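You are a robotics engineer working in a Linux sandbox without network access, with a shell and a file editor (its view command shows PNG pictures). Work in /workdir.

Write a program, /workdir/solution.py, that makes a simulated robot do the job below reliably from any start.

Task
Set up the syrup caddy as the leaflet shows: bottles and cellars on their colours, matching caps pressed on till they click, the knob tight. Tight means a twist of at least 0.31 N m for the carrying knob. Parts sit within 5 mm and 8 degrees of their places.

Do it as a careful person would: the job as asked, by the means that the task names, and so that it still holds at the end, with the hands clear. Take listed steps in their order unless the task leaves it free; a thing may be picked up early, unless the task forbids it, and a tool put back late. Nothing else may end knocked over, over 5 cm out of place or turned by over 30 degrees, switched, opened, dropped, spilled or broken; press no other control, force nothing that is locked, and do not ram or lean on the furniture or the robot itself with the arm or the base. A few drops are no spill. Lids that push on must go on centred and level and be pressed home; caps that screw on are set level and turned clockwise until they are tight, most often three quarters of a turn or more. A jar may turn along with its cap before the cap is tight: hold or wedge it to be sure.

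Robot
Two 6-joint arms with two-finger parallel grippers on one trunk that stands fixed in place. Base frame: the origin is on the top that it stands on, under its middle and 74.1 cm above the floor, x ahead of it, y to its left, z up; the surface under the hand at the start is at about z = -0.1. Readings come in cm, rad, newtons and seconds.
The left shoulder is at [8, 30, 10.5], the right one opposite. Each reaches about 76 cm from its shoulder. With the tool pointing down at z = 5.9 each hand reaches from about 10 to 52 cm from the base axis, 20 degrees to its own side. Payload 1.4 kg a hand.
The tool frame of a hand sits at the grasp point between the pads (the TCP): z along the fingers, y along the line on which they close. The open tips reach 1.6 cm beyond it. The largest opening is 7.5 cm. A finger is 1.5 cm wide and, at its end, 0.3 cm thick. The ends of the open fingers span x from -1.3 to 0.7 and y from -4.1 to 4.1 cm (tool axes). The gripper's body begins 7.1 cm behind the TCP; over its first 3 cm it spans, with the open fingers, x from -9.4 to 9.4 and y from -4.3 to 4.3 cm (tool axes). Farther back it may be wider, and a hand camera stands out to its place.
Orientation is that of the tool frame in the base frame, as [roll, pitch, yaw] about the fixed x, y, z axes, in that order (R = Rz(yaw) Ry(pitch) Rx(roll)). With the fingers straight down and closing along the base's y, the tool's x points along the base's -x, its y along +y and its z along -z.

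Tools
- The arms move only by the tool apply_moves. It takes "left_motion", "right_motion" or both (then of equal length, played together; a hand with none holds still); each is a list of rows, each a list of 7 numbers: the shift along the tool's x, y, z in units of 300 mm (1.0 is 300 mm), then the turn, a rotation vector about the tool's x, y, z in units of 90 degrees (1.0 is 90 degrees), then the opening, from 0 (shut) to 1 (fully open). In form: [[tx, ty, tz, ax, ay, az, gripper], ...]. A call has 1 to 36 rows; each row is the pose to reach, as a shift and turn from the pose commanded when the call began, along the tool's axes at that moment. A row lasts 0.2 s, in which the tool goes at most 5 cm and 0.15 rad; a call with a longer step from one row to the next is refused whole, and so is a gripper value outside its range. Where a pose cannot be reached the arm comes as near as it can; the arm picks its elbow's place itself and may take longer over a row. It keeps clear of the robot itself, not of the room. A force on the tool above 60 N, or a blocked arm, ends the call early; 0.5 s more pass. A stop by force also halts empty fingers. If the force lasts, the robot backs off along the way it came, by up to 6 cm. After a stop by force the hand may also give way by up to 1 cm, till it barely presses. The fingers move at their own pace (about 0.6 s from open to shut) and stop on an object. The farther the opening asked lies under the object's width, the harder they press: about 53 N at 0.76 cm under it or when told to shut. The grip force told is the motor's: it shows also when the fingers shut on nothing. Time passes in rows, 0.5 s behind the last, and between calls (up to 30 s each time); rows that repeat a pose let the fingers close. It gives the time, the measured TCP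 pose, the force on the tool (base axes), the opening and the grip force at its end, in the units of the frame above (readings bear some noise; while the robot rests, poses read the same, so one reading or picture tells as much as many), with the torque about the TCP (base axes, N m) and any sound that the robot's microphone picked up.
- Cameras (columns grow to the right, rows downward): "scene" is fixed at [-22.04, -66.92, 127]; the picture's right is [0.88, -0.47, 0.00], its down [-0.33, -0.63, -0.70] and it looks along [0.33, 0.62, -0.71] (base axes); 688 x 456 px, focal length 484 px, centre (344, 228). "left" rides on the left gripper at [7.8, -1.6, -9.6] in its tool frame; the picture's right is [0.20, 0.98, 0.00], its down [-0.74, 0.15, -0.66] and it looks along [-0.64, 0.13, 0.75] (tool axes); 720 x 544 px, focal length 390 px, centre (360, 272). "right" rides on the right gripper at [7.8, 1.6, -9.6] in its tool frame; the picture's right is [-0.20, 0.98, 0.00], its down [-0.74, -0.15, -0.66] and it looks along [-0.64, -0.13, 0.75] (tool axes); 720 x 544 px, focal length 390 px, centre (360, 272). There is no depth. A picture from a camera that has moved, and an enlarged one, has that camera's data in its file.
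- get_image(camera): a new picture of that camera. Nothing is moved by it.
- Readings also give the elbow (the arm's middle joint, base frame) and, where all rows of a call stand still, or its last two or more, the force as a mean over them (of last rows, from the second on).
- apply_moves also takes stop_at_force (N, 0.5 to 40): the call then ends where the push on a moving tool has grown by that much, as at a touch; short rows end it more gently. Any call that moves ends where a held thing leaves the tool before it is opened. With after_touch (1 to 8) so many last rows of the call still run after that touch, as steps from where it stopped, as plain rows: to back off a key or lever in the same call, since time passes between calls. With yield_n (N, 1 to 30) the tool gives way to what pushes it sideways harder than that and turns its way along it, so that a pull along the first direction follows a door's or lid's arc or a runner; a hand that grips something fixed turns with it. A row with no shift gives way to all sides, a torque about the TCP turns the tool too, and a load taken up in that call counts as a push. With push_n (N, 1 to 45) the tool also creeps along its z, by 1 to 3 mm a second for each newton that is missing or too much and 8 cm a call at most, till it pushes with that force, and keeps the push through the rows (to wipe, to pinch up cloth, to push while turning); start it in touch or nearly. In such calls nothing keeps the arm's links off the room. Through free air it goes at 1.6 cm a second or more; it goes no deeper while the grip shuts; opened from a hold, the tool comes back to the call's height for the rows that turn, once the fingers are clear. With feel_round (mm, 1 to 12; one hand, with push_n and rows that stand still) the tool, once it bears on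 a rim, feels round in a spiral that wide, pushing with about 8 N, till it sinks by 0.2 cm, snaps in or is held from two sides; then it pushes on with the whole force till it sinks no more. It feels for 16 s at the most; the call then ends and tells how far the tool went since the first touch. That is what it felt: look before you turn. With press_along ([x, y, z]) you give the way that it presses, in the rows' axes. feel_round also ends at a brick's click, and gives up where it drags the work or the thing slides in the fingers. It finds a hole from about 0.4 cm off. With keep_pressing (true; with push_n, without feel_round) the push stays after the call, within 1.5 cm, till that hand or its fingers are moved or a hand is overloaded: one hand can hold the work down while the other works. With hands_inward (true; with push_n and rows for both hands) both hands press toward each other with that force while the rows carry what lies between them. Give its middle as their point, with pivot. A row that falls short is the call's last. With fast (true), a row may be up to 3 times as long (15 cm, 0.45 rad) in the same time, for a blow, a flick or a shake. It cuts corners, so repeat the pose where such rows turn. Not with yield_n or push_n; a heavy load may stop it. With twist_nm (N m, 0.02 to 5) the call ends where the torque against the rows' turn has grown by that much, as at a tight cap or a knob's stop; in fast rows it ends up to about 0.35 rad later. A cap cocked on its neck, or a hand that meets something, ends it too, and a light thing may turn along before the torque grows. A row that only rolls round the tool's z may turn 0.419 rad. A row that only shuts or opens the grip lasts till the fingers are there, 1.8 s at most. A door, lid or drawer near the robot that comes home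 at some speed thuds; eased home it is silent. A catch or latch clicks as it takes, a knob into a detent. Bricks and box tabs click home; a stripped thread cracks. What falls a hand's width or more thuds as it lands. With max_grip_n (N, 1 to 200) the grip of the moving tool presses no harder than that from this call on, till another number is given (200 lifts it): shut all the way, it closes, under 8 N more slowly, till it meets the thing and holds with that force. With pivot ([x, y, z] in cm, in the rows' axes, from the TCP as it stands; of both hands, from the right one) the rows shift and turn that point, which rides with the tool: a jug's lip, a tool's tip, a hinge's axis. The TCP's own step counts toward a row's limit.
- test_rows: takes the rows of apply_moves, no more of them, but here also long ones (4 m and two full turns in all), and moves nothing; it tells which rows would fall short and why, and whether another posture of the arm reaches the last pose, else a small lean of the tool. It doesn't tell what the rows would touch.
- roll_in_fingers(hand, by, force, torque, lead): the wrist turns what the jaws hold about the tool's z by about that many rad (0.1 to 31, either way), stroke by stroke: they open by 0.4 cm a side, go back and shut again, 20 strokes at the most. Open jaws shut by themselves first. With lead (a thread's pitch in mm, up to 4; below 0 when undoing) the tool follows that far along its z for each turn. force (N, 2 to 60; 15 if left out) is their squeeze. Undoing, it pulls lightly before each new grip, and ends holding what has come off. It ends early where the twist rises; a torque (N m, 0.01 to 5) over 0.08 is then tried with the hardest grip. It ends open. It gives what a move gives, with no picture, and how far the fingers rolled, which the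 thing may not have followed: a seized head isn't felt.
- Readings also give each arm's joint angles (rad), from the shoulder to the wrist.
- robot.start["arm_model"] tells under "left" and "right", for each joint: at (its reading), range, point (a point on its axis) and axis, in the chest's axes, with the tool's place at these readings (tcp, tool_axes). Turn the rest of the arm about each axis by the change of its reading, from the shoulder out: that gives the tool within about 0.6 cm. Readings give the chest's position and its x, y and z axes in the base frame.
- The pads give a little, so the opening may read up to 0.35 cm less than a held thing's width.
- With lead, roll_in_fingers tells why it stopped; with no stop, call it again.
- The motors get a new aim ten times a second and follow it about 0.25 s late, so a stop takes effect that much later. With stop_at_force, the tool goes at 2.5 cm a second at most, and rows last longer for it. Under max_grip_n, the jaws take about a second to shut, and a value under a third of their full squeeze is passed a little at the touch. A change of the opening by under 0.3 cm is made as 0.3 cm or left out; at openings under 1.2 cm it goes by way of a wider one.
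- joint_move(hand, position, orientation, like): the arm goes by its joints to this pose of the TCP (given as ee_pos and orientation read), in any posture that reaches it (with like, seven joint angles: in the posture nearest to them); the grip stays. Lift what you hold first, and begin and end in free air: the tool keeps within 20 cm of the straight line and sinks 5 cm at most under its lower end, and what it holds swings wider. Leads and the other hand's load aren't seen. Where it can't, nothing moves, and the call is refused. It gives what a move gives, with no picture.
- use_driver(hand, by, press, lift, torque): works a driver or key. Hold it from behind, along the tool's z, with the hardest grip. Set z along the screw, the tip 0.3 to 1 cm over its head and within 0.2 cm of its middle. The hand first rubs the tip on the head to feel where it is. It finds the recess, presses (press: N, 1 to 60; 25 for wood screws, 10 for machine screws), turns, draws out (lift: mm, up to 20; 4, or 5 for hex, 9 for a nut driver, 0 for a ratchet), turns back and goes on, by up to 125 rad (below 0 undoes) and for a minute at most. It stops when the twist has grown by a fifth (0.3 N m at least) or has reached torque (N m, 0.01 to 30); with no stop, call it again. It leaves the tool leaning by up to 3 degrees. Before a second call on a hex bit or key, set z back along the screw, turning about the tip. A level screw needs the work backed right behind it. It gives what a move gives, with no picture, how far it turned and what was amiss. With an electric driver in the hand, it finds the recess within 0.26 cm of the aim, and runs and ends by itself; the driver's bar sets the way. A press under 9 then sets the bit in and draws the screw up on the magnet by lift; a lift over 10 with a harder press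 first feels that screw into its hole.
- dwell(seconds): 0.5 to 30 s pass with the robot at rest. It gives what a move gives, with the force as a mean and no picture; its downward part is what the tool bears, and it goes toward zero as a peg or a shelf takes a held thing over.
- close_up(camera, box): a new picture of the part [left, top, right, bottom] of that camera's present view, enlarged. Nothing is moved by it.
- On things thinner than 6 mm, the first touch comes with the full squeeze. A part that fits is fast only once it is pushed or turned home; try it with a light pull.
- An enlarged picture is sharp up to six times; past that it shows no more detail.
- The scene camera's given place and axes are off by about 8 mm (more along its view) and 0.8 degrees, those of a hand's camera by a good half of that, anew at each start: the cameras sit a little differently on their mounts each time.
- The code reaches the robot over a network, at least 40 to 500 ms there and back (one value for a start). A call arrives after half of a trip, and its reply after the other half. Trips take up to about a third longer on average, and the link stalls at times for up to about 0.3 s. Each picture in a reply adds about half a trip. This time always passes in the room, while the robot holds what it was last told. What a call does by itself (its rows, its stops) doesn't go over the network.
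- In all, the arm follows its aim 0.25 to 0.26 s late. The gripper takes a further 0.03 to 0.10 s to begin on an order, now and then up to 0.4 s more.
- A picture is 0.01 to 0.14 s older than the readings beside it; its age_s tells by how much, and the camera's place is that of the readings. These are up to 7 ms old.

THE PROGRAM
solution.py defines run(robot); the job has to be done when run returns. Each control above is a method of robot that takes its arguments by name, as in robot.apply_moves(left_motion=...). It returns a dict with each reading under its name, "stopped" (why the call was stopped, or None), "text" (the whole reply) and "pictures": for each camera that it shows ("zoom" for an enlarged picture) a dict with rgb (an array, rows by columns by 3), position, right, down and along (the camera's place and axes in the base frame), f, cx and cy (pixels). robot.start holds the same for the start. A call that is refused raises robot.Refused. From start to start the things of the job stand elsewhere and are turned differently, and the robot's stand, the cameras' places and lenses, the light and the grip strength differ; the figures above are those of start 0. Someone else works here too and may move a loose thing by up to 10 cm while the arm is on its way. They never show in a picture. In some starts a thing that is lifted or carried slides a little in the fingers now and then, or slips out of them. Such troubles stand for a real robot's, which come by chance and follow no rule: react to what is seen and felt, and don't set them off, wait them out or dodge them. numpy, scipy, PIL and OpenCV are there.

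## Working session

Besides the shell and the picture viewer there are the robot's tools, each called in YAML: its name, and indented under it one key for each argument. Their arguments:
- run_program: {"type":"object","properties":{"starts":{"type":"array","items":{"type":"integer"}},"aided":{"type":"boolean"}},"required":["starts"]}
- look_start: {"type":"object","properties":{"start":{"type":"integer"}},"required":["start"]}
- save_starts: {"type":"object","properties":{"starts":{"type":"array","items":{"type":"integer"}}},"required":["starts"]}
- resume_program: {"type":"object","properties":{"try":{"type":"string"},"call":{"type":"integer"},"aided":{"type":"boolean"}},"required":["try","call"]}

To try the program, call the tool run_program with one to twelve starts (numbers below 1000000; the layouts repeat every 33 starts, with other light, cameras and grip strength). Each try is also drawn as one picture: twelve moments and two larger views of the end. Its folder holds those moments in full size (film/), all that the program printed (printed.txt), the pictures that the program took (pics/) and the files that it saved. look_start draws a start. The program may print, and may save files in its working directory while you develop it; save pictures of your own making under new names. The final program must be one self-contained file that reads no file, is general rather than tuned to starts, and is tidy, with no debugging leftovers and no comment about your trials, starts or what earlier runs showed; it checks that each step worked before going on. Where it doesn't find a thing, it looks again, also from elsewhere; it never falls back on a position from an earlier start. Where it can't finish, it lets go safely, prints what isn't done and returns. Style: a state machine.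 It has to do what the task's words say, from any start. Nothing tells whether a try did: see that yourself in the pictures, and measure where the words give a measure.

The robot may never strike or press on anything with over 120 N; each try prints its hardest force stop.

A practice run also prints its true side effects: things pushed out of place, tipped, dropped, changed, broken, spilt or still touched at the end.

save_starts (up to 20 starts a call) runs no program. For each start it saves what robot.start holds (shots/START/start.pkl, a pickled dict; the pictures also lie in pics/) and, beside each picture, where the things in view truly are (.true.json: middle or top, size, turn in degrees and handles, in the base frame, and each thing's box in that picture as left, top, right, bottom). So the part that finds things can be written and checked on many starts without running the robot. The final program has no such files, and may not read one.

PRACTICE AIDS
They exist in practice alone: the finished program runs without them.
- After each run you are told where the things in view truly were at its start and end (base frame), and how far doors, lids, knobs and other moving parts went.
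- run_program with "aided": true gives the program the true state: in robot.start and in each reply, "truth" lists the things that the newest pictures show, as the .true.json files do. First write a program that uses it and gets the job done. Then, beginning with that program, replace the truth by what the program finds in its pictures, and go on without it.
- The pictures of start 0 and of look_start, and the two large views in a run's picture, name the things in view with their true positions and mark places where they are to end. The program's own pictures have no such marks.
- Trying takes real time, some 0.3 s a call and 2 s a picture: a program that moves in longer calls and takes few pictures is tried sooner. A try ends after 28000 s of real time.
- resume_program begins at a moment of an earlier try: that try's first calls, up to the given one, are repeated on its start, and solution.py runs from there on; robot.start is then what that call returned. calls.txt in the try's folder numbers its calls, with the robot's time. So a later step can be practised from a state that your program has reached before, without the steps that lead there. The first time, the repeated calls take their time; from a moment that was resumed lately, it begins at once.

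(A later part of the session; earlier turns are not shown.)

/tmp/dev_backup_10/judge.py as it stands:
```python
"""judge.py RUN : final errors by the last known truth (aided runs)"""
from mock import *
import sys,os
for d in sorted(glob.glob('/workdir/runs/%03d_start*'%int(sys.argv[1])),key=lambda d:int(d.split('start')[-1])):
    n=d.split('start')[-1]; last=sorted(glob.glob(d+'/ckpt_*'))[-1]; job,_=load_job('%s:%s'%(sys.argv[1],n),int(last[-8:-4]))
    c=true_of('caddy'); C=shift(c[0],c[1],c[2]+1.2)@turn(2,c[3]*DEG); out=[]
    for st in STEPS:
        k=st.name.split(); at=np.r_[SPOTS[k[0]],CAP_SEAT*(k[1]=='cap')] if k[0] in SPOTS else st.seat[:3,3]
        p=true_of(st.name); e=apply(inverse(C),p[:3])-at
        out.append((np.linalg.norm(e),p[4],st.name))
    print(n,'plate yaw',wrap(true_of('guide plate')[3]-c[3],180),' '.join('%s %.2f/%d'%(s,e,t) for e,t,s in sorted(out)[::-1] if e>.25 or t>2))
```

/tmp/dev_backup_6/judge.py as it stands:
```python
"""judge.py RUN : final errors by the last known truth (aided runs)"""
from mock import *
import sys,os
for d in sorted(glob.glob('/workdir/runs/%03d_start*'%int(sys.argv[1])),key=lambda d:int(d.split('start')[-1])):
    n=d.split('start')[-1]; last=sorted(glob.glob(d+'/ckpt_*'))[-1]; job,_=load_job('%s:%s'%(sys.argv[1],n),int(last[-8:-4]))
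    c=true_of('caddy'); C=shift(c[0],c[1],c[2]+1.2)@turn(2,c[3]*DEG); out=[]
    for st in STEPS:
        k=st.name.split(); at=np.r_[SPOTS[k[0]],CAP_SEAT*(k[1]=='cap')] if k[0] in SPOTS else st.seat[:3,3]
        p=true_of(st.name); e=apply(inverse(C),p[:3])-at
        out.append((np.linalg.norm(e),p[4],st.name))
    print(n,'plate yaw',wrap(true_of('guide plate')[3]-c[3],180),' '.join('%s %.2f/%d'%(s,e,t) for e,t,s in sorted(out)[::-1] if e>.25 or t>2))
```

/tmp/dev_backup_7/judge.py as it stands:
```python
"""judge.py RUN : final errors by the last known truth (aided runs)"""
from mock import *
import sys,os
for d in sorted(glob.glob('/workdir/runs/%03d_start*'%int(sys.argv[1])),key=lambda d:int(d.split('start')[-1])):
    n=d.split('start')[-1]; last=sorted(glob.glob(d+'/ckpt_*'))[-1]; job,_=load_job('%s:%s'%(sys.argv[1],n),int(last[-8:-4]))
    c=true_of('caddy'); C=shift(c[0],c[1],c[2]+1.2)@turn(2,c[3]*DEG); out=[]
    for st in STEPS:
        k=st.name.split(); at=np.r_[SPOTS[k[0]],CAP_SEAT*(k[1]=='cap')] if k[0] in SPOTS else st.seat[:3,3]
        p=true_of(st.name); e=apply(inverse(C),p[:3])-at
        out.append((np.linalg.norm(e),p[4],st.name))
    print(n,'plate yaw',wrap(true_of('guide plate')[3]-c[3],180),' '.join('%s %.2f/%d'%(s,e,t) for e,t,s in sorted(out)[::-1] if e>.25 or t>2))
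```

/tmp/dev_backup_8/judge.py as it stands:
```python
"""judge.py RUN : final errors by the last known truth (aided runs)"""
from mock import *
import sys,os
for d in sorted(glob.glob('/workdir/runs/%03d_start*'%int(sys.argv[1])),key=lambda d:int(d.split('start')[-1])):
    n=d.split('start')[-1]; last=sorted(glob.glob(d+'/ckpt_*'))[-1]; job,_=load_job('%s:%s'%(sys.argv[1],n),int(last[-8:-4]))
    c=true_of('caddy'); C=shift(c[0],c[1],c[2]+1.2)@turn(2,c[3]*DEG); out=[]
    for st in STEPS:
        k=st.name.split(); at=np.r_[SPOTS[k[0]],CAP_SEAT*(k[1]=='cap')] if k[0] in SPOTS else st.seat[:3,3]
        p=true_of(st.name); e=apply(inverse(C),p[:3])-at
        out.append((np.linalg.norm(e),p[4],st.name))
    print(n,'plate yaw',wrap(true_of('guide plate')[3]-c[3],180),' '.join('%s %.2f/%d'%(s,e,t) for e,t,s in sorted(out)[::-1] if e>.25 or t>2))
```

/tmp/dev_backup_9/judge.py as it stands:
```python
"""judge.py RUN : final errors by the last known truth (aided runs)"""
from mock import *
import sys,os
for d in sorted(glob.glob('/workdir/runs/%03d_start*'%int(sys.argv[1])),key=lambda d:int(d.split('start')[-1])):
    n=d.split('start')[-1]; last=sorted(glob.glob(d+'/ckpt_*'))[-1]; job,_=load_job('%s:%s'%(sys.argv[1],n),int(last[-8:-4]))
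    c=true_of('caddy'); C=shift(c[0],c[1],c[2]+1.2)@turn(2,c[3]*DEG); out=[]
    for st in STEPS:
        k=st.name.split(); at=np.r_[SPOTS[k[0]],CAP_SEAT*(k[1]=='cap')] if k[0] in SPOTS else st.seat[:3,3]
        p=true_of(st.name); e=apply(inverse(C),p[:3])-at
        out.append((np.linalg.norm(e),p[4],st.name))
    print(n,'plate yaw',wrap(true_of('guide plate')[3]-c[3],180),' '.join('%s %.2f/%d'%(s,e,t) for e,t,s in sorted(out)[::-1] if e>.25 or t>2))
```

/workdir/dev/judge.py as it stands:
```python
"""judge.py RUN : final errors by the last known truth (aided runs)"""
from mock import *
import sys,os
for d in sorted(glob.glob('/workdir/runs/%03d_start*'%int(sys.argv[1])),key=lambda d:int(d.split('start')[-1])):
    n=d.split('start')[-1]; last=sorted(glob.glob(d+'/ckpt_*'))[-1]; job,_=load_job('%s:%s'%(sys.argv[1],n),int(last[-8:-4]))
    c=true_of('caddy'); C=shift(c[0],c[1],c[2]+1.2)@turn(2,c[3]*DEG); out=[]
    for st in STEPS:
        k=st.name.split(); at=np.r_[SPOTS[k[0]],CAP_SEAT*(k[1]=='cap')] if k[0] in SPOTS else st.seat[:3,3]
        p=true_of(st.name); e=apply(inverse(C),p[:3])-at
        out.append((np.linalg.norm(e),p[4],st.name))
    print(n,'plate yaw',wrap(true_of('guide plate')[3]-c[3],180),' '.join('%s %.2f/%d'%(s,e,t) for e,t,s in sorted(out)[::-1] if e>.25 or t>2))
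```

run_program:
  starts: [201,202,204,205,207,210,212,217,247,236,242,231]
  aided: true

```text
start 201: the program ran to its end; ended at 1220 s after 644 calls; force stops 0; side effects: none; picture: runs/053_start201/film.png
truly, at the start (base frame, cm): syrup caddy base middle [32.2, -0.9, 6.4], turned 86.0 degrees; maple syrup bottle middle [44.1, 14.4, 4.3], turned -98.0 degrees; cherry syrup bottle middle [46.0, 28.3, 4.3], turned -98.0 degrees; blueberry syrup bottle middle [45.1, 21.3, 4.3], turned -98.0 degrees; apple syrup bottle middle [39.3, 25.6, 4.3], turned -98.0 degrees; small salt cellar middle [26.7, 27.8, 3.2], turned -98.0 degrees; small pepper cellar middle [25.8, 15.0, 3.2], turned -165.0 degrees; guide plate middle [36.5, -26.9, 2.0], turned -98.0 degrees; short spacer middle [18.4, -22.7, 0.8], turned 68.0 degrees; long spacer middle [24.1, -17.2, 2.6], turned 112.0 degrees; hotcake sign middle [18.8, -29.0, 3.3], turned -98.0 degrees; yellow pour cap middle [34.1, 29.8, 1.2], turned -98.0 degrees; red pour cap middle [24.6, 21.5, 1.2], turned -71.0 degrees; blue pour cap middle [33.2, 22.9, 1.2], turned -98.0 degrees; green pour cap middle [38.6, 18.1, 1.2], turned -98.0 degrees; carrying knob middle [23.1, -29.8, 1.5], turned -88.0 degrees
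truly, at the end (base frame, cm): syrup caddy base middle [32.3, -0.9, 6.4], turned 86.0 degrees; maple syrup bottle middle [35.6, -7.2, 5.1], turned -117.0 degrees; cherry syrup bottle middle [36.6, 4.7, 5.1], turned -5.0 degrees; blueberry syrup bottle middle [29.6, -6.7, 5.1], turned 107.0 degrees; apple syrup bottle middle [30.4, 5.3, 5.1], turned -71.0 degrees; small salt cellar middle [37.0, -1.3, 4.0], turned -65.0 degrees; small pepper cellar middle [29.1, -0.6, 4.0], turned 78.0 degrees; guide plate middle [33.1, -1.0, 4.5], turned -95.0 degrees; long spacer middle [33.1, -1.0, 9.2], turned 159.0 degrees; hotcake sign middle [25.4, -0.5, 4.1], turned -94.0 degrees; yellow pour cap middle [35.6, -7.2, 10.4], turned -80.0 degrees; red pour cap middle [36.6, 4.7, 10.4], turned -32.0 degrees; blue pour cap middle [29.6, -6.7, 10.4], turned -178.0 degrees; green pour cap middle [30.4, 5.3, 10.4], turned -147.0 degrees; carrying knob middle [33.1, -1.0, 14.2], turned -4.0 degrees; teal t-shirt middle [18.4, -49.8, 1.3], its own corners (two of the hem, then the upper outer ends) [[16.8, -44.5, -0.6], [19.0, -50.3, -0.7], [11.9, -52.2, -0.8], [30.4, -47.0, -0.7]], the middle of its top edge [21.3, -54.8, -0.7], 22% lying open
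The knob is tight: 0.50 N m.
The caddy is set up.

start 202: the program ran to its end; ended at 1187 s after 661 calls; force stops 0; side effects: none; picture: runs/053_start202/film.png
truly, at the start (base frame, cm): syrup caddy base middle [26.3, -12.2, 7.1], turned -176.0 degrees; maple syrup bottle middle [39.9, 9.4, 5.0], turned -82.0 degrees; cherry syrup bottle middle [39.7, 22.6, 5.0], turned -79.0 degrees; blueberry syrup bottle middle [38.9, 16.3, 5.0], turned -82.0 degrees; apple syrup bottle middle [32.2, 18.9, 5.0], turned -82.0 degrees; small salt cellar middle [20.7, 20.9, 3.9], turned 113.0 degrees; small pepper cellar middle [22.5, 8.7, 3.9], turned -63.0 degrees; guide plate middle [43.4, -32.5, 2.7], turned -82.0 degrees; long spacer middle [33.6, -29.6, 3.3], turned -102.0 degrees; hotcake sign middle [26.9, -39.4, 4.0], turned -82.0 degrees; yellow pour cap middle [26.1, 21.6, 1.9], turned -82.0 degrees; red pour cap middle [28.0, 7.7, 1.9], turned -82.0 degrees; blue pour cap middle [27.0, 14.7, 1.9], turned -82.0 degrees; green pour cap middle [33.5, 11.5, 1.9], turned -82.0 degrees; carrying knob middle [30.8, -40.5, 2.2], turned -3.0 degrees; brown drying tray middle [36.7, -33.5, 0.6], turned -82.0 degrees
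truly, at the end (base frame, cm): syrup caddy base middle [26.3, -12.1, 7.1], turned -177.0 degrees; maple syrup bottle middle [32.0, -7.8, 5.8], turned -97.0 degrees; cherry syrup bottle middle [20.0, -8.6, 5.8], turned -113.0 degrees; blueberry syrup bottle middle [32.3, -14.0, 5.8], turned -27.0 degrees; apple syrup bottle middle [20.6, -14.5, 5.8], turned -119.0 degrees; small salt cellar middle [26.1, -7.3, 4.7], turned 41.0 degrees; small pepper cellar middle [26.3, -15.5, 4.7], turned -45.0 degrees; guide plate middle [26.2, -11.3, 5.2], turned 3.0 degrees; long spacer middle [26.2, -11.3, 9.8], turned -85.0 degrees; hotcake sign middle [26.7, -19.0, 4.8], turned 4.0 degrees; yellow pour cap middle [32.0, -7.8, 11.1], turned -151.0 degrees; red pour cap middle [20.0, -8.6, 11.1], turned -27.0 degrees; blue pour cap middle [32.3, -14.0, 11.1], turned -163.0 degrees; green pour cap middle [20.6, -14.5, 11.1], turned -103.0 degrees; carrying knob middle [26.2, -11.3, 14.8], turned 42.0 degrees; red napkin middle [20.9, 41.1, 1.2], its own corners [[16.9, 43.4, -0.1], [14.2, 34.3, 1.1], [21.0, 26.6, 0.0], [31.3, 50.4, -0.1]], 37% lying open
The knob is tight: 0.52 N m.
The caddy is set up.

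start 204: the program ran to its end; ended at 1449 s after 723 calls; force stops 0; side effects: none; picture: runs/053_start204/film.png
truly, at the start (base frame, cm): syrup caddy base middle [38.7, 6.4, 7.1], turned 86.0 degrees; maple syrup bottle middle [41.4, 25.7, 5.1], turned -81.0 degrees; cherry syrup bottle middle [39.3, 39.6, 5.1], turned -81.0 degrees; blueberry syrup bottle middle [40.3, 32.7, 5.1], turned -81.0 degrees; apple syrup bottle middle [33.6, 35.1, 5.1], turned -81.0 degrees; small salt cellar middle [20.3, 30.4, 4.0], turned 95.0 degrees; small pepper cellar middle [23.6, 24.6, 4.0], turned 13.0 degrees; guide plate middle [51.5, -24.0, 2.7], turned 105.0 degrees; short spacer middle [38.1, -13.5, 1.6], turned 23.0 degrees; long spacer middle [31.5, -21.9, 3.3], turned 77.0 degrees; hotcake sign middle [28.2, -23.1, 4.0], turned -83.0 degrees; yellow pour cap middle [27.4, 37.7, 1.9], turned -81.0 degrees; red pour cap middle [29.6, 23.9, 1.9], turned -81.0 degrees; blue pour cap middle [22.4, 36.5, 1.9], turned -80.0 degrees; green pour cap middle [35.0, 27.8, 1.9], turned -81.0 degrees; carrying knob middle [33.4, -26.8, 2.2], turned 87.0 degrees
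truly, at the end (base frame, cm): syrup caddy base middle [38.4, 6.3, 7.1], turned 86.0 degrees; maple syrup bottle middle [41.8, 0.3, 5.9], turned -113.0 degrees; cherry syrup bottle middle [42.6, 11.9, 5.9], turned -3.0 degrees; blueberry syrup bottle middle [35.6, 0.5, 5.9], turned -115.0 degrees; apple syrup bottle middle [36.6, 12.4, 5.9], turned -71.0 degrees; small salt cellar middle [43.0, 6.1, 4.8], turned 77.0 degrees; small pepper cellar middle [35.2, 6.6, 4.8], turned -119.0 degrees; guide plate middle [39.2, 6.3, 5.3], turned 86.0 degrees; long spacer middle [39.2, 6.2, 9.9], turned 180.0 degrees; hotcake sign middle [31.6, 6.8, 4.8], turned 86.0 degrees; yellow pour cap middle [41.8, 0.3, 11.1], turned -78.0 degrees; red pour cap middle [42.6, 11.9, 11.1], turned 12.0 degrees; blue pour cap middle [35.6, 0.5, 11.1], turned -24.0 degrees; green pour cap middle [36.6, 12.4, 11.1], turned -137.0 degrees; carrying knob middle [39.2, 6.3, 14.9], turned 157.0 degrees; teal t-shirt middle [33.1, -43.4, 2.0], its own corners (two of the hem, then the upper outer ends) [[30.2, -38.6, 0.2], [33.8, -43.7, 0.0], [27.4, -47.3, 0.0], [44.0, -37.7, 0.0]], the middle of its top edge [37.2, -47.5, 0.0], 22% lying open
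insert: the short spacer does not go in
insert: the long spacer jams on its way in
The knob is tight: 0.56 N m.
The caddy is set up.

start 205: the program ran to its end; ended at 1453 s after 656 calls; force stops 0; side effects: none; picture: runs/053_start205/film.png
truly, at the start (base frame, cm): syrup caddy base middle [20.7, -12.0, 6.6], turned -162.0 degrees; maple syrup bottle middle [38.8, 8.2, 4.6], turned -85.0 degrees; cherry syrup bottle middle [39.1, 23.9, 4.6], turned -129.0 degrees; blueberry syrup bottle middle [38.2, 15.2, 4.6], turned -85.0 degrees; apple syrup bottle middle [31.6, 18.1, 4.6], turned -85.0 degrees; small salt cellar middle [18.9, 17.5, 3.5], turned -85.0 degrees; small pepper cellar middle [19.6, 9.6, 3.5], turned -85.0 degrees; guide plate middle [40.2, -33.8, 2.3], turned -85.0 degrees; short spacer middle [25.2, -29.5, 1.1], turned 152.0 degrees; long spacer middle [29.7, -34.0, 2.8], turned -165.0 degrees; hotcake sign middle [23.4, -39.8, 3.5], turned -85.0 degrees; yellow pour cap middle [25.4, 19.4, 1.4], turned 1.0 degrees; red pour cap middle [26.8, 7.2, 1.4], turned -85.0 degrees; blue pour cap middle [26.2, 14.1, 1.4], turned -85.0 degrees; green pour cap middle [32.5, 10.7, 1.4], turned -85.0 degrees; carrying knob middle [29.5, -41.3, 1.7], turned -85.0 degrees
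truly, at the end (base frame, cm): syrup caddy base middle [20.5, -11.9, 6.6], turned -162.0 degrees; maple syrup bottle middle [25.1, -6.4, 5.4], turned 96.0 degrees; cherry syrup bottle middle [13.5, -10.1, 5.4], turned 173.0 degrees; blueberry syrup bottle middle [26.8, -12.3, 5.4], turned -70.0 degrees; small salt cellar middle [19.0, -7.3, 4.3], turned -127.0 degrees; guide plate middle [20.3, -11.2, 4.8], turned 17.0 degrees; long spacer middle [20.3, -11.2, 9.4], turned -144.0 degrees; yellow pour cap middle [25.1, -6.4, 10.6], turned 100.0 degrees; red pour cap middle [13.5, -10.1, 10.6], turned -17.0 degrees; blue pour cap middle [26.8, -12.3, 10.6], turned -24.0 degrees; carrying knob middle [20.3, -11.2, 14.4], turned 13.0 degrees; red napkin middle [21.5, 40.9, 0.8], its own corners [[17.5, 43.4, -0.6], [14.4, 34.4, 0.7], [20.8, 26.4, -0.5], [32.3, 49.6, -0.6]], 37% lying open; teal t-shirt middle [27.6, -60.2, 1.6], its own corners (two of the hem, then the upper outer ends) [[24.9, -55.4, -0.3], [28.3, -60.5, -0.5], [21.8, -64.0, -0.5], [38.7, -54.8, -0.5]], the middle of its top edge [31.5, -64.4, -0.4], 22% lying open; brown drying tray middle [33.4, -34.4, 0.2], turned -85.0 degrees; grey drying tray middle [29.2, 14.4, -0.1], turned -85.0 degrees
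The knob is tight: 0.54 N m.
The caddy is set up.

start 207: the program ran to its end; ended at 1595 s after 718 calls; force stops 0; side effects: none; picture: runs/053_start207/film.png
truly, at the start (base frame, cm): syrup caddy base middle [29.5, 5.3, 6.3], turned -85.0 degrees; maple syrup bottle middle [44.5, 23.5, 4.2], turned -85.0 degrees; cherry syrup bottle middle [43.4, 37.5, 4.2], turned -85.0 degrees; blueberry syrup bottle middle [46.2, 31.5, 4.2], turned 9.0 degrees; apple syrup bottle middle [37.0, 38.0, 4.2], turned -79.0 degrees; small salt cellar middle [23.1, 37.7, 3.1], turned 117.0 degrees; small pepper cellar middle [30.1, 30.2, 3.1], turned -98.0 degrees; guide plate middle [45.7, -18.5, 1.9], turned -85.0 degrees; long spacer middle [34.4, -19.5, 2.5], turned -85.0 degrees; hotcake sign middle [28.8, -24.4, 3.2], turned -85.0 degrees; yellow pour cap middle [31.4, 36.5, 1.1], turned -85.0 degrees; red pour cap middle [32.5, 22.5, 1.1], turned -85.0 degrees; blue pour cap middle [24.5, 19.7, 1.1], turned 74.0 degrees; green pour cap middle [38.3, 26.0, 1.1], turned -85.0 degrees; carrying knob middle [35.6, -24.6, 1.4], turned 144.0 degrees; grey drying tray middle [35.0, 29.7, -0.4], turned -85.0 degrees
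truly, at the end (base frame, cm): syrup caddy base middle [29.6, 5.2, 6.3], turned -85.0 degrees; maple syrup bottle middle [25.5, 10.9, 5.0], turned -119.0 degrees; cherry syrup bottle middle [26.1, -0.9, 5.0], turned -126.0 degrees; blueberry syrup bottle middle [31.5, 11.2, 5.0], turned 117.0 degrees; apple syrup bottle middle [32.1, -0.7, 5.0], turned -125.0 degrees; small salt cellar middle [24.9, 5.0, 3.9], turned -51.0 degrees; small pepper cellar middle [32.8, 5.4, 3.9], turned -57.0 degrees; guide plate middle [28.8, 5.1, 4.4], turned -86.0 degrees; long spacer middle [28.8, 5.2, 9.1], turned -78.0 degrees; hotcake sign middle [36.5, 5.8, 4.0], turned -86.0 degrees; yellow pour cap middle [25.5, 10.9, 10.3], turned -159.0 degrees; red pour cap middle [26.1, -0.9, 10.3], turned 141.0 degrees; blue pour cap middle [31.5, 11.2, 10.3], turned 105.0 degrees; green pour cap middle [32.1, -0.7, 10.3], turned -136.0 degrees; carrying knob middle [28.8, 5.1, 14.1], turned -155.0 degrees; teal t-shirt middle [33.0, -44.8, 1.2], its own corners (two of the hem, then the upper outer ends) [[30.2, -40.0, -0.7], [33.6, -45.2, -0.8], [27.1, -48.6, -0.9], [44.1, -39.5, -0.8]], the middle of its top edge [36.8, -49.1, -0.8], 22% lying open
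The knob is tight: 0.56 N m.
pick: stopped in row 7 (left hand): the held thing left the tool; the commanded pose is now the measured one
insert: the sign does not go in
The caddy is set up.

start 210: the program ran to its end; ended at 1412 s after 669 calls; force stops 0; side effects: none; picture: runs/053_start210/film.png
truly, at the start (base frame, cm): syrup caddy base middle [30.6, 4.5, 7.2], turned -90.0 degrees; maple syrup bottle middle [48.2, 21.4, 5.1], turned -92.0 degrees; cherry syrup bottle middle [48.7, 35.4, 5.1], turned -92.0 degrees; blueberry syrup bottle middle [48.5, 28.4, 5.1], turned -92.0 degrees; apple syrup bottle middle [28.0, 24.8, 5.1], turned -137.0 degrees; small salt cellar middle [31.0, 31.1, 4.0], turned -76.0 degrees; small pepper cellar middle [28.5, 37.7, 4.0], turned 67.0 degrees; guide plate middle [44.6, -20.5, 2.8], turned -92.0 degrees; short spacer middle [28.9, -14.1, 1.6], turned -176.0 degrees; hotcake sign middle [27.2, -24.5, 4.1], turned -92.0 degrees; yellow pour cap middle [36.7, 35.8, 2.0], turned -92.0 degrees; red pour cap middle [34.9, 22.6, 2.0], turned 39.0 degrees; blue pour cap middle [36.5, 28.8, 2.0], turned -92.0 degrees; green pour cap middle [42.3, 24.6, 2.0], turned -92.0 degrees; carrying knob middle [33.1, -26.7, 2.3], turned -92.0 degrees; grey drying tray middle [39.5, 28.7, 0.5], turned -92.0 degrees
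truly, at the end (base frame, cm): syrup caddy base middle [29.9, 3.7, 7.2], turned -108.0 degrees; maple syrup bottle middle [27.9, 10.6, 5.9], turned -141.0 degrees; cherry syrup bottle middle [24.2, -0.7, 5.9], turned 157.0 degrees; blueberry syrup bottle middle [33.9, 8.5, 5.9], turned -9.0 degrees; apple syrup bottle middle [30.2, -2.6, 5.9], turned -178.0 degrees; small salt cellar middle [25.5, 5.3, 4.8], turned 108.0 degrees; small pepper cellar middle [33.0, 2.6, 4.8], turned 72.0 degrees; guide plate middle [29.1, 3.9, 5.3], turned -109.0 degrees; long spacer middle [29.1, 3.9, 10.0], turned -58.0 degrees; hotcake sign middle [36.5, 1.6, 4.9], turned -108.0 degrees; yellow pour cap middle [27.9, 10.6, 11.2], turned 176.0 degrees; red pour cap middle [24.2, -0.7, 11.2], turned 20.0 degrees; blue pour cap middle [33.9, 8.5, 11.2], turned -73.0 degrees; green pour cap middle [30.2, -2.6, 11.2], turned -124.0 degrees; carrying knob middle [29.1, 3.9, 15.0], turned -52.0 degrees; teal t-shirt middle [29.0, -45.2, 2.1], its own corners (two of the hem, then the upper outer ends) [[26.8, -40.1, 0.2], [29.6, -45.6, 0.1], [22.7, -48.3, 0.0], [40.6, -41.2, 0.1]], the middle of its top edge [32.3, -49.9, 0.1], 22% lying open
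The knob is tight: 0.50 N m.
The caddy is set up.

start 212: the program ran to its end; ended at 1397 s after 676 calls; force stops 0; side effects: none; picture: runs/053_start212/film.png
truly, at the start (base frame, cm): syrup caddy base middle [41.4, -1.1, 6.3], turned 97.0 degrees; maple syrup bottle middle [47.8, 16.2, 4.3], turned -94.0 degrees; cherry syrup bottle middle [48.8, 30.2, 4.3], turned -94.0 degrees; blueberry syrup bottle middle [48.3, 23.2, 4.3], turned -94.0 degrees; apple syrup bottle middle [42.2, 27.1, 4.3], turned -94.0 degrees; small salt cellar middle [30.8, 27.4, 3.2], turned -161.0 degrees; small pepper cellar middle [30.9, 22.2, 3.2], turned 80.0 degrees; guide plate middle [42.8, -25.5, 2.0], turned -94.0 degrees; short spacer middle [28.9, -18.1, 0.8], turned 35.0 degrees; long spacer middle [31.5, -24.8, 2.5], turned -94.0 degrees; hotcake sign middle [25.2, -28.8, 3.2], turned -94.0 degrees; yellow pour cap middle [36.8, 31.0, 1.1], turned -94.0 degrees; red pour cap middle [31.6, 15.4, 1.1], turned -92.0 degrees; blue pour cap middle [36.3, 24.0, 1.1], turned -94.0 degrees; green pour cap middle [42.0, 19.6, 1.1], turned -94.0 degrees; grey drying tray middle [39.3, 23.8, -0.4], turned -94.0 degrees
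truly, at the end (base frame, cm): syrup caddy base middle [41.4, -1.2, 6.3], turned 97.0 degrees; maple syrup bottle middle [45.8, -6.6, 5.1], turned -29.0 degrees; cherry syrup bottle middle [44.5, 5.4, 5.1], turned -173.0 degrees; blueberry syrup bottle middle [39.6, -7.5, 5.1], turned -81.0 degrees; apple syrup bottle middle [38.5, 4.6, 5.1], turned -146.0 degrees; small salt cellar middle [46.0, -0.5, 4.0], turned -164.0 degrees; small pepper cellar middle [38.2, -1.4, 4.0], turned -17.0 degrees; guide plate middle [42.3, -1.1, 4.4], turned -84.0 degrees; long spacer middle [42.2, -1.0, 9.1], turned -87.0 degrees; hotcake sign middle [34.6, -1.9, 4.0], turned -83.0 degrees; yellow pour cap middle [45.8, -6.6, 10.3], turned -88.0 degrees; red pour cap middle [44.5, 5.4, 10.3], turned -55.0 degrees; blue pour cap middle [39.6, -7.5, 10.3], turned -178.0 degrees; green pour cap middle [38.5, 4.6, 10.3], turned -140.0 degrees; carrying knob middle [42.3, -1.1, 14.1], turned -159.0 degrees; teal t-shirt middle [26.3, -49.6, 1.2], its own corners (two of the hem, then the upper outer ends) [[24.3, -44.4, -0.6], [26.8, -50.1, -0.8], [19.9, -52.5, -0.8], [38.0, -46.0, -0.8]], the middle of its top edge [29.5, -54.4, -0.8], 22% lying open
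The knob is tight: 0.66 N m.
The caddy is set up.

start 217: the program ran to its end; ended at 1369 s after 675 calls; force stops 0; side effects: none; picture: runs/053_start217/film.png
truly, at the start (base frame, cm): syrup caddy base middle [36.6, -2.2, 6.4], turned 178.0 degrees; maple syrup bottle middle [48.3, 14.2, 4.3], turned -96.0 degrees; cherry syrup bottle middle [49.8, 28.2, 4.3], turned -96.0 degrees; blueberry syrup bottle middle [49.1, 21.2, 4.3], turned -96.0 degrees; apple syrup bottle middle [43.2, 25.3, 4.3], turned -96.0 degrees; small salt cellar middle [30.0, 24.6, 3.2], turned 92.0 degrees; small pepper cellar middle [28.6, 15.5, 3.2], turned 29.0 degrees; guide plate middle [41.7, -27.3, 2.0], turned -96.0 degrees; short spacer middle [30.2, -22.3, 0.8], turned -110.0 degrees; long spacer middle [24.6, -22.7, 2.6], turned 112.0 degrees; hotcake sign middle [24.0, -29.9, 3.3], turned -96.0 degrees; yellow pour cap middle [36.4, 30.6, 1.2], turned 165.0 degrees; red pour cap middle [39.4, 13.0, 1.2], turned 79.0 degrees; blue pour cap middle [37.1, 22.5, 1.2], turned -96.0 degrees; green pour cap middle [42.7, 17.9, 1.2], turned -96.0 degrees; carrying knob middle [27.7, -33.4, 1.5], turned 173.0 degrees
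truly, at the end (base frame, cm): syrup caddy base middle [36.6, -2.3, 6.4], turned 178.0 degrees; maple syrup bottle middle [42.7, 1.3, 5.1], turned -180.0 degrees; cherry syrup bottle middle [30.9, 1.8, 5.1], turned -143.0 degrees; blueberry syrup bottle middle [42.6, -4.8, 5.1], turned -46.0 degrees; apple syrup bottle middle [30.6, -4.2, 5.1], turned 139.0 degrees; small salt cellar middle [36.9, 2.6, 4.0], turned 21.0 degrees; small pepper cellar middle [36.3, -5.6, 4.0], turned 42.0 degrees; guide plate middle [36.7, -1.5, 4.5], turned -3.0 degrees; long spacer middle [36.6, -1.5, 9.1], turned 65.0 degrees; yellow pour cap middle [42.7, 1.3, 10.4], turned -135.0 degrees; red pour cap middle [30.9, 1.8, 10.4], turned 124.0 degrees; blue pour cap middle [42.6, -4.8, 10.4], turned -120.0 degrees; green pour cap middle [30.6, -4.2, 10.4], turned 95.0 degrees; carrying knob middle [36.7, -1.5, 14.1], turned -112.0 degrees; teal t-shirt middle [24.3, -50.8, 1.3], its own corners (two of the hem, then the upper outer ends) [[22.5, -45.5, -0.6], [24.9, -51.2, -0.7], [17.8, -53.4, -0.8], [36.2, -47.6, -0.7]], the middle of its top edge [27.3, -55.7, -0.7], 22% lying open; red napkin middle [37.6, 49.6, 0.5], its own corners [[34.2, 52.8, -0.8], [29.4, 44.6, 0.4], [34.2, 35.5, -0.7], [49.9, 56.1, -0.8]], 37% lying open
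The knob is tight: 0.52 N m.
insert: the sign jams on its way in
The caddy is set up.

start 247: the program ran to its end; ended at 1360 s after 649 calls; force stops 0; side effects: none; picture: runs/053_start247/film.png
truly, at the start (base frame, cm): syrup caddy base middle [26.4, 8.1, 7.2], turned 8.0 degrees; maple syrup bottle middle [42.0, 27.7, 5.2], turned -79.0 degrees; cherry syrup bottle middle [39.3, 41.5, 5.2], turned -79.0 degrees; blueberry syrup bottle middle [40.6, 34.6, 5.2], turned -79.0 degrees; apple syrup bottle middle [29.3, 40.5, 5.2], turned -152.0 degrees; small salt cellar middle [21.2, 34.8, 4.1], turned -79.0 degrees; small pepper cellar middle [24.1, 28.4, 4.1], turned -165.0 degrees; guide plate middle [45.8, -9.8, 2.9], turned -81.0 degrees; short spacer middle [32.4, -12.9, 1.7], turned -135.0 degrees; long spacer middle [37.4, -18.0, 3.4], turned -78.0 degrees; hotcake sign middle [32.5, -23.7, 4.1], turned -78.0 degrees; yellow pour cap middle [22.2, 40.2, 2.0], turned 122.0 degrees; red pour cap middle [29.7, 23.2, 2.0], turned 170.0 degrees; blue pour cap middle [28.9, 32.2, 2.0], turned -79.0 degrees; green pour cap middle [34.5, 33.7, 2.0], turned 107.0 degrees; carrying knob middle [42.0, -25.1, 2.3], turned -132.0 degrees
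truly, at the end (base frame, cm): syrup caddy base middle [26.3, 8.1, 7.2], turned 7.0 degrees; maple syrup bottle middle [20.9, 3.7, 6.0], turned 157.0 degrees; cherry syrup bottle middle [32.7, 5.0, 6.0], turned 116.0 degrees; blueberry syrup bottle middle [20.2, 9.8, 6.0], turned 19.0 degrees; small salt cellar middle [26.9, 3.3, 4.9], turned -109.0 degrees; guide plate middle [26.4, 7.3, 5.4], turned 7.0 degrees; long spacer middle [26.4, 7.3, 10.0], turned -19.0 degrees; hotcake sign middle [25.4, 14.9, 4.9], turned -173.0 degrees; yellow pour cap middle [20.9, 3.7, 11.2], turned -112.0 degrees; red pour cap middle [32.7, 5.0, 11.2], turned -138.0 degrees; blue pour cap middle [20.2, 9.8, 11.2], turned -122.0 degrees; green pour cap middle [31.8, 11.1, 11.2], turned 92.0 degrees; carrying knob middle [26.4, 7.2, 15.0], turned -25.0 degrees; red napkin middle [21.2, 58.2, 1.4], its own corners [[17.0, 60.3, 0.0], [14.8, 51.0, 1.3], [22.2, 43.8, 0.1], [30.9, 68.1, 0.0]], 37% lying open; teal t-shirt middle [38.7, -41.5, 2.1], its own corners (two of the hem, then the upper outer ends) [[35.4, -37.0, 0.3], [39.3, -41.7, 0.1], [33.3, -45.9, 0.1], [49.1, -34.9, 0.1]], the middle of its top edge [43.0, -45.2, 0.1], 22% lying open; grey drying tray middle [31.8, 32.8, 0.5], turned -79.0 degrees
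The knob is tight: 0.59 N m.
The caddy is set up.

start 236: the program ran to its end; ended at 1424 s after 641 calls; force stops 0; side effects: none; picture: runs/053_start236/film.png
truly, at the start (base frame, cm): syrup caddy base middle [21.0, 12.6, 6.5], turned -173.0 degrees; maple syrup bottle middle [35.8, 31.8, 4.4], turned -76.0 degrees; cherry syrup bottle middle [32.3, 45.4, 4.4], turned -76.0 degrees; blueberry syrup bottle middle [34.0, 38.6, 4.4], turned -76.0 degrees; apple syrup bottle middle [27.1, 40.4, 4.4], turned -76.0 degrees; small salt cellar middle [14.3, 34.2, 3.3], turned 89.0 degrees; small pepper cellar middle [22.7, 29.7, 3.3], turned 41.0 degrees; guide plate middle [39.7, -4.3, 2.1], turned -79.0 degrees; long spacer middle [29.8, -12.5, 2.7], turned -159.0 degrees; hotcake sign middle [28.3, -19.2, 3.4], turned -76.0 degrees; yellow pour cap middle [18.5, 44.1, 1.3], turned 134.0 degrees; red pour cap middle [16.9, 24.7, 1.3], turned -73.0 degrees; green pour cap middle [19.7, 37.0, 1.3], turned -54.0 degrees; carrying knob middle [34.1, -21.5, 1.6], turned 26.0 degrees; red napkin middle [13.4, 61.2, 0.7], its own corners [[9.1, 63.0, -0.7], [7.4, 53.7, 0.6], [15.1, 46.8, -0.6], [22.6, 71.6, -0.7]], 37% lying open; teal t-shirt middle [35.9, -37.5, 1.4], its own corners (two of the hem, then the upper outer ends) [[32.4, -33.2, -0.5], [36.6, -37.7, -0.6], [30.7, -42.2, -0.7], [46.0, -30.4, -0.6]], the middle of its top edge [40.4, -41.0, -0.6], 22% lying open
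truly, at the end (base frame, cm): syrup caddy base middle [21.1, 12.6, 6.5], turned -173.0 degrees; maple syrup bottle middle [26.4, 17.3, 5.2], turned -17.0 degrees; cherry syrup bottle middle [14.5, 15.7, 5.2], turned -127.0 degrees; blueberry syrup bottle middle [27.2, 11.2, 5.2], turned -165.0 degrees; apple syrup bottle middle [15.4, 9.8, 5.2], turned 149.0 degrees; small salt cellar middle [20.4, 17.4, 4.1], turned 97.0 degrees; guide plate middle [21.0, 13.5, 4.6], turned 7.0 degrees; long spacer middle [21.0, 13.4, 9.3], turned -158.0 degrees; hotcake sign middle [22.0, 5.8, 4.2], turned 7.0 degrees; yellow pour cap middle [26.4, 17.3, 10.5], turned 128.0 degrees; red pour cap middle [14.5, 15.7, 10.5], turned 137.0 degrees; blue pour cap middle [27.2, 11.2, 10.5], turned -177.0 degrees; carrying knob middle [21.0, 13.4, 14.3], turned 93.0 degrees; teal t-shirt middle [35.9, -37.5, 1.4], its own corners (two of the hem, then the upper outer ends) [[32.4, -33.2, -0.5], [36.6, -37.7, -0.6], [30.7, -42.2, -0.7], [46.0, -30.4, -0.6]], the middle of its top edge [40.4, -41.0, -0.6], 22% lying open; grey drying tray middle [25.3, 36.4, -0.2], turned -76.0 degrees; red napkin middle [13.4, 61.2, 0.7], its own corners [[9.1, 63.0, -0.7], [7.4, 53.7, 0.6], [15.1, 46.8, -0.6], [22.6, 71.6, -0.7]], 37% lying open
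The knob is tight: 0.56 N m.
The caddy is set up.

start 242: the program ran to its end; ended at 1242 s after 677 calls; force stops 0; side effects: none; picture: runs/053_start242/film.png
truly, at the start (base frame, cm): syrup caddy base middle [30.1, 7.7, 6.9], turned -89.0 degrees; maple syrup bottle middle [45.2, 24.4, 4.9], turned -87.0 degrees; cherry syrup bottle middle [45.8, 39.8, 4.9], turned 137.0 degrees; blueberry syrup bottle middle [47.0, 32.0, 4.9], turned 6.0 degrees; apple syrup bottle middle [38.3, 34.5, 4.9], turned -87.0 degrees; small salt cellar middle [25.6, 34.3, 3.8], turned -87.0 degrees; small pepper cellar middle [24.7, 24.4, 3.8], turned 8.0 degrees; guide plate middle [45.1, -19.1, 2.6], turned -87.0 degrees; short spacer middle [34.1, -21.4, 1.4], turned -146.0 degrees; long spacer middle [26.8, -14.5, 3.1], turned -99.0 degrees; hotcake sign middle [28.1, -24.6, 3.8], turned -87.0 degrees; yellow pour cap middle [25.2, 39.5, 1.7], turned 120.0 degrees; red pour cap middle [33.2, 23.7, 1.7], turned -87.0 degrees; blue pour cap middle [32.8, 30.7, 1.7], turned -87.0 degrees; green pour cap middle [39.0, 27.0, 1.7], turned -87.0 degrees; carrying knob middle [33.6, -12.1, 2.0], turned 88.0 degrees
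truly, at the end (base frame, cm): syrup caddy base middle [30.0, 7.5, 6.9], turned -89.0 degrees; maple syrup bottle middle [26.0, 13.5, 5.7], turned -124.0 degrees; cherry syrup bottle middle [26.3, 1.7, 5.7], turned -150.0 degrees; blueberry syrup bottle middle [32.2, 13.5, 5.7], turned -160.0 degrees; apple syrup bottle middle [32.4, 1.6, 5.7], turned -140.0 degrees; small salt cellar middle [25.3, 7.7, 4.6], turned 116.0 degrees; small pepper cellar middle [33.2, 7.6, 4.6], turned 62.0 degrees; guide plate middle [29.2, 7.5, 5.1], turned -90.0 degrees; long spacer middle [29.1, 7.6, 9.7], turned -41.0 degrees; hotcake sign middle [36.9, 7.6, 4.6], turned 91.0 degrees; yellow pour cap middle [26.0, 13.5, 10.9], turned -60.0 degrees; red pour cap middle [26.3, 1.7, 10.9], turned 17.0 degrees; blue pour cap middle [32.2, 13.5, 10.9], turned -66.0 degrees; green pour cap middle [32.4, 1.6, 10.9], turned -118.0 degrees; carrying knob middle [29.2, 7.5, 14.7], turned 115.0 degrees; teal t-shirt middle [31.9, -43.6, 1.9], its own corners (two of the hem, then the upper outer ends) [[29.3, -38.7, 0.0], [32.5, -44.0, -0.2], [25.9, -47.2, -0.2], [43.2, -38.6, -0.2]], the middle of its top edge [35.7, -48.0, -0.1], 22% lying open
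The knob is tight: 0.49 N m.
The caddy is set up.

start 231: the program ran to its end; ended at 399 s after 145 calls; force stops 0; side effects: none; picture: runs/053_start231/film.png
truly, at the start (base frame, cm): syrup caddy base middle [25.6, 1.6, 7.2], turned 27.0 degrees; maple syrup bottle middle [45.4, 19.2, 5.1], turned -89.0 degrees; cherry syrup bottle middle [45.1, 33.2, 5.1], turned -89.0 degrees; blueberry syrup bottle middle [45.2, 26.2, 5.1], turned -89.0 degrees; apple syrup bottle middle [38.9, 29.5, 5.1], turned -89.0 degrees; small salt cellar middle [25.0, 35.2, 4.0], turned -60.0 degrees; small pepper cellar middle [38.5, 35.6, 4.0], turned -45.0 degrees; guide plate middle [43.3, -23.8, 2.8], turned -86.0 degrees; long spacer middle [29.2, -15.9, 3.4], turned -150.0 degrees; hotcake sign middle [26.4, -29.6, 4.1], turned -86.0 degrees; yellow pour cap middle [33.1, 32.9, 2.0], turned -89.0 degrees; red pour cap middle [33.4, 18.9, 2.0], turned -89.0 degrees; blue pour cap middle [25.3, 24.9, 2.0], turned 60.0 degrees; green pour cap middle [24.7, 18.2, 2.0], turned 149.0 degrees; carrying knob middle [32.5, -31.1, 2.3], turned -86.0 degrees; grey drying tray middle [36.2, 26.0, 0.5], turned -89.0 degrees
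truly, at the end (base frame, cm): syrup caddy base middle [25.6, 1.6, 7.2], turned 27.0 degrees; maple syrup bottle middle [45.4, 19.2, 5.1], turned -89.0 degrees; cherry syrup bottle middle [45.1, 33.2, 5.1], turned -89.0 degrees; blueberry syrup bottle middle [45.2, 26.2, 5.1], turned -89.0 degrees; apple syrup bottle middle [38.9, 29.5, 5.1], turned -89.0 degrees; small salt cellar middle [27.2, -2.1, 7.0], turned -112.0 degrees; small pepper cellar middle [24.1, 4.6, 4.8], turned -168.0 degrees; guide plate middle [25.9, 0.8, 5.4], turned 27.0 degrees; long spacer middle [29.2, -15.9, 3.4], turned -150.0 degrees; hotcake sign middle [26.4, -29.6, 4.1], turned -86.0 degrees; yellow pour cap middle [33.1, 32.9, 2.0], turned -89.0 degrees; red pour cap middle [33.4, 18.9, 2.0], turned -89.0 degrees; blue pour cap middle [25.3, 24.9, 2.0], turned 60.0 degrees; green pour cap middle [24.7, 18.2, 2.0], turned 149.0 degrees; carrying knob middle [32.5, -31.1, 2.3], turned -86.0 degrees; teal t-shirt middle [29.9, -48.3, 2.1], its own corners (two of the hem, then the upper outer ends) [[27.5, -43.4, 0.2], [30.5, -48.7, 0.1], [23.8, -51.8, 0.0], [41.3, -43.7, 0.1]], the middle of its top edge [33.6, -52.8, 0.1], 22% lying open
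line_up: the white cellar does not sit in the fingers as it should
pick: no hand can take the white cellar to its place
pick: no hand can take the white cellar to its place
pick: no hand can take the white cellar to its place
pick: no hand can take the white cellar to its place
pick: no hand can take the white cellar to its place
pick: no hand can take the white cellar to its place
pick: no hand can take the white cellar to its place
pick: no hand can take the white cellar to its place
Not done: the white cellar is not in its place.
Not done: the long spacer is not in its place.
Not done: the knob is not in its place.
Not done: the green bottle is not in its place.
Not done: the blue bottle is not in its place.
Not done: the red bottle is not in its place.
Not done: the yellow bottle is not in its place.
Not done: the green cap is not in its place.
Not done: the blue cap is not in its place.
Not done: the red cap is not in its place.
Not done: the yellow cap is not in its place.
Not done: the sign is not in its place.
```

```bash
cd /workdir/dev; python judge.py 053; cd ../runs/053_start231; ls | head -80 | tr '\n' ' '; grep -n "" trace.txt | tail -75 | cut -c1-330
```

```text
201 plate yaw -1.0 
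202 plate yaw 0.0 green cap 0.27/0 green bottle 0.27/0 black cellar 0.26/0
204 plate yaw 0.0 short spacer 0.34/0 yellow cap 0.27/0 yellow bottle 0.27/0
205 plate yaw -1.0 green cap 0.26/0 green bottle 0.26/0
207 plate yaw -1.0 green cap 0.34/0 green bottle 0.34/0 yellow cap 0.31/0 yellow bottle 0.31/0 red cap 0.26/0 red bottle 0.26/0
210 plate yaw -1.0 
212 plate yaw -1.0 blue cap 0.26/0 blue bottle 0.26/0
217 plate yaw -1.0 
231 plate yaw 0.0 yellow cap 40.17/0 sign 37.56/0 blue bottle 36.26/0 knob 35.03/0 red bottle 34.65/0 yellow bottle 33.37/0 blue cap 26.39/0 green bottle 24.83/0 red cap 20.27/0 long spacer 18.33/0 green cap 15.86/0 white cellar 1.80/29
236 plate yaw 0.0 
242 plate yaw -1.0 white cellar 0.30/0 red cap 0.28/0 red bottle 0.28/0
247 plate yaw 0.0 
calls.txt ckpt_0000.pkl ckpt_0006.pkl ckpt_0032.pkl ckpt_0056.pkl ckpt_0064.pkl ckpt_0069.pkl ckpt_0074.pkl ckpt_0076.pkl ckpt_0077.pkl ckpt_0085.pkl ckpt_0090.pkl ckpt_0095.pkl ckpt_0097.pkl ckpt_0098.pkl ckpt_0106.pkl ckpt_0111.pkl ckpt_0116.pkl ckpt_0118.pkl ckpt_0119.pkl ckpt_0126.pkl ckpt_0128.pkl ckpt_0130.pkl ckpt_0144.pkl ckpt_0145.pkl film film.png pics printed.txt shot_001.pkl shot_002.pkl shot_003.pkl shot_004.pkl shot_005.pkl shot_006.pkl shot_007.pkl shot_008.pkl shot_009.pkl shot_010.pkl shot_011.pkl shot_012.pkl shot_013.pkl shot_014.pkl shot_015.pkl shot_016.pkl shot_017.pkl shot_018.pkl shot_019.pkl shot_020.pkl shot_021.pkl shot_022.pkl shot_023.pkl shot_024.pkl shot_025.pkl shot_026.pkl shot_027.pkl shot_028.pkl shot_029.pkl shot_030.pkl shot_031.pkl shot_032.pkl shot_033.pkl shot_034.pkl shot_035.pkl shot_036.pkl shot_037.pkl shot_038.pkl shot_039.pkl shot_040.pkl shot_041.pkl shot_042.pkl shot_043.pkl shot_044.pkl solution.py start.pkl trace.txt 192:[130|303|87] ===== survey white cellar
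193:[130|303|87] memory 326.89
194:[130|303|87] toppled white cellar []
195:[133|311|88] shot 39 right
196:[135|317|88] shot 40 right
197:[137|324|89] shot 41 right
198:[137|324|92] find white cellar [(0.19, [49.5, -12.0]), (0.14, [49.4, -7.9]), (0.15, [53.1, -12.5]), (0.14, [52.9, -7.4]), (0.24, [21.8, 11.3]), (0.24, [22.3, 16.6]), (0.08, [50.8, -9.9]), (0.1, [53.1, -9.5]), (0.1, [49.9, -7.8]), (0.17, [49.9, -12.1]), (0.15, [53.2, -12.5]), (0.11, [53.5, -7.4]), (0.25, [22.3, 12.0]), (0.07,
199:[137|324|92] askew 0.30 [23.07 17.18 -0.07] 4.47 [  27.2   -2.1    2.7 -112.    29. ]
200:[137|324|93] over white cellar [(0.24, [0.1, 0.1, 0.5], 1), (0.23, [-0.1, 0.4, 2.0], 1), (0.22, [-0.2, 0.6, 2.9], 1), (0.21, [-0.0, 0.3, 1.0], 1)]
201:[137|324|111] toppled white cellar [(0.43, [27.5, 1.5, 1.9], [0.2, -1.0, -0.0]), (0.41, [30.7, -2.5, 1.5], [0.5, 0.9, -0.1]), (0.38, [37.6, -7.0, 1.9], [0.1, -1.0, 0.1]), (0.37, [32.7, 4.1, 2.0], [0.4, -0.9, -0.2]), (0.35, [36.5, 1.2, 2.0], [-1.0, 0.1, -0.0]), (0.35, [35.3, -18.6, 1.9], [-0.1, 1.0, -0.1])]
202:[140|354|112] shot 42 right
203:[140|354|112] renewed guide plate [ 0.16 -0.2   0.  ] 0.79
204:[142|359|113] shot 43 right
205:[144|365|114] shot 44 right
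206:[144|365|118] find white cellar [(0.25, [52.9, -12.3]), (0.13, [53.3, -7.4]), (0.35, [21.8, 16.3]), (0.13, [32.1, 27.5]), (0.17, [49.7, -11.9]), (0.15, [52.9, -10.3]), (0.15, [49.4, -8.0]), (0.18, [36.4, 25.2]), (0.25, [53.3, -12.1]), (0.15, [53.5, -7.4]), (0.14, [53.3, -9.8]), (0.39, [22.0, 16.8]), (0.14, [50.1, -7.7]), (0.
207:[144|365|118] askew 0.42 [21.96 16.37 -0.11] 2.65 [  27.2   -2.1    2.7 -112.    29. ]
208:[144|365|120] over white cellar [(0.24, [-0.1, 0.1, 0.9], 2), (0.23, [-0.2, 0.4, 2.0], 2), (0.22, [-0.3, 0.1, -0.0], 2), (0.22, [-0.3, 0.6, 1.5], 2)]
209:[144|365|163] toppled white cellar [(0.59, [23.0, -2.3, 2.6], [0.4, -0.9, -0.1]), (0.55, [28.3, 8.7, 1.6], [-0.0, 1.0, -0.0]), (0.55, [30.2, -7.8, 1.8], [0.1, -1.0, -0.1]), (0.54, [25.2, -13.6, 2.3], [-0.4, 0.9, 0.1]), (0.54, [31.1, -7.8, 1.9], [0.1, -1.0, -0.1]), (0.53, [32.4, -7.7, 1.9], [0.1, -1.0, -0.1])]
210:[144|365|163]   at white cellar [22.33 -2.56  2.57 25.6 ] [  27.2   -2.1    2.7 -112.    29. ]
211:[144|365|163] ===== next_step white cellar
212:[144|365|163] ===== pick white cellar
213:[144|365|191] TROUBLE pick no hand can take the white cellar to its place [  27.2   -2.1    2.7 -112.    29. ]
214:[144|365|191] ===== recover white cellar
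215:[144|365|191] ===== survey white cellar
216:[144|365|191] memory 326.89
217:[144|365|191]   at white cellar [22.33 -2.56  2.57 25.6 ] [  27.2   -2.1    2.7 -112.    29. ]
218:[144|365|191] ===== next_step white cellar
219:[144|365|191] ===== pick white cellar
220:[144|365|223] TROUBLE pick no hand can take the white cellar to its place [  27.2   -2.1    2.7 -112.    29. ]
221:[144|365|223] ===== recover white cellar
222:[144|365|223] ===== survey white cellar
223:[144|365|223] memory 326.89
224:[144|365|223]   at white cellar [22.33 -2.56  2.57 25.6 ] [  27.2   -2.1    2.7 -112.    29. ]
225:[144|365|223] ===== next_step white cellar
226:[144|365|223] ===== pick white cellar
227:[144|365|256] TROUBLE pick no hand can take the white cellar to its place [  27.2   -2.1    2.7 -112.    29. ]
228:[144|365|256] ===== recover white cellar
229:[144|365|256] ===== survey white cellar
230:[144|365|256] memory 326.89
231:[144|365|256]   at white cellar [22.33 -2.56  2.57 25.6 ] [  27.2   -2.1    2.7 -112.    29. ]
232:[144|365|256] ===== next_step white cellar
233:[144|365|256] ===== pick white cellar
234:[144|365|289] TROUBLE pick no hand can take the white cellar to its place [  27.2   -2.1    2.7 -112.    29. ]
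235:[144|365|289] ===== recover white cellar
236:[144|365|289] ===== survey white cellar
237:[144|365|289] memory 326.89
238:[144|365|289]   at white cellar [22.33 -2.56  2.57 25.6 ] [  27.2   -2.1    2.7 -112.    29. ]
239:[144|365|289] ===== next_step white cellar
240:[144|365|289] ===== pick white cellar
241:[144|365|323] TROUBLE pick no hand can take the white cellar to its place [  27.2   -2.1    2.7 -112.    29. ]
242:[144|365|323] ===== recover white cellar
243:[144|365|323] ===== survey white cellar
244:[144|365|323] memory 326.89
245:[144|365|323]   at white cellar [22.33 -2.56  2.57 25.6 ] [  27.2   -2.1    2.7 -112.    29. ]
246:[144|365|323] ===== next_step white cellar
247:[144|365|323] ===== pick white cellar
248:[144|365|357] TROUBLE pick no hand can take the white cellar to its place [  27.2   -2.1    2.7 -112.    29. ]
249:[144|365|357] ===== recover white cellar
250:[144|365|357] ===== survey white cellar
251:[144|365|357] memory 326.89
252:[144|365|357]   at white cellar [22.33 -2.56  2.57 25.6 ] [  27.2   -2.1    2.7 -112.    29. ]
253:[144|365|357] ===== next_step white cellar
254:[144|365|357] ===== pick white cellar
255:[144|365|394] TROUBLE pick no hand can take the white cellar to its place [  27.2   -2.1    2.7 -112.    29. ]
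256:[144|365|394] ===== recover white cellar
257:[144|365|394] ===== survey white cellar
258:[144|365|394] memory 326.89
259:[144|365|394]   at white cellar [22.33 -2.56  2.57 25.6 ] [  27.2   -2.1    2.7 -112.    29. ]
260:[144|365|394] ===== next_step white cellar
261:[144|365|394] ===== pick white cellar
262:[144|365|431] TROUBLE pick no hand can take the white cellar to its place [  27.2   -2.1    2.7 -112.    29. ]
263:[144|365|431] ===== recover white cellar
264:[144|365|431] ===== finish white cellar
265:[145|399|431] ===== report white cellar
266:[145|399|431] memory 326.89
```

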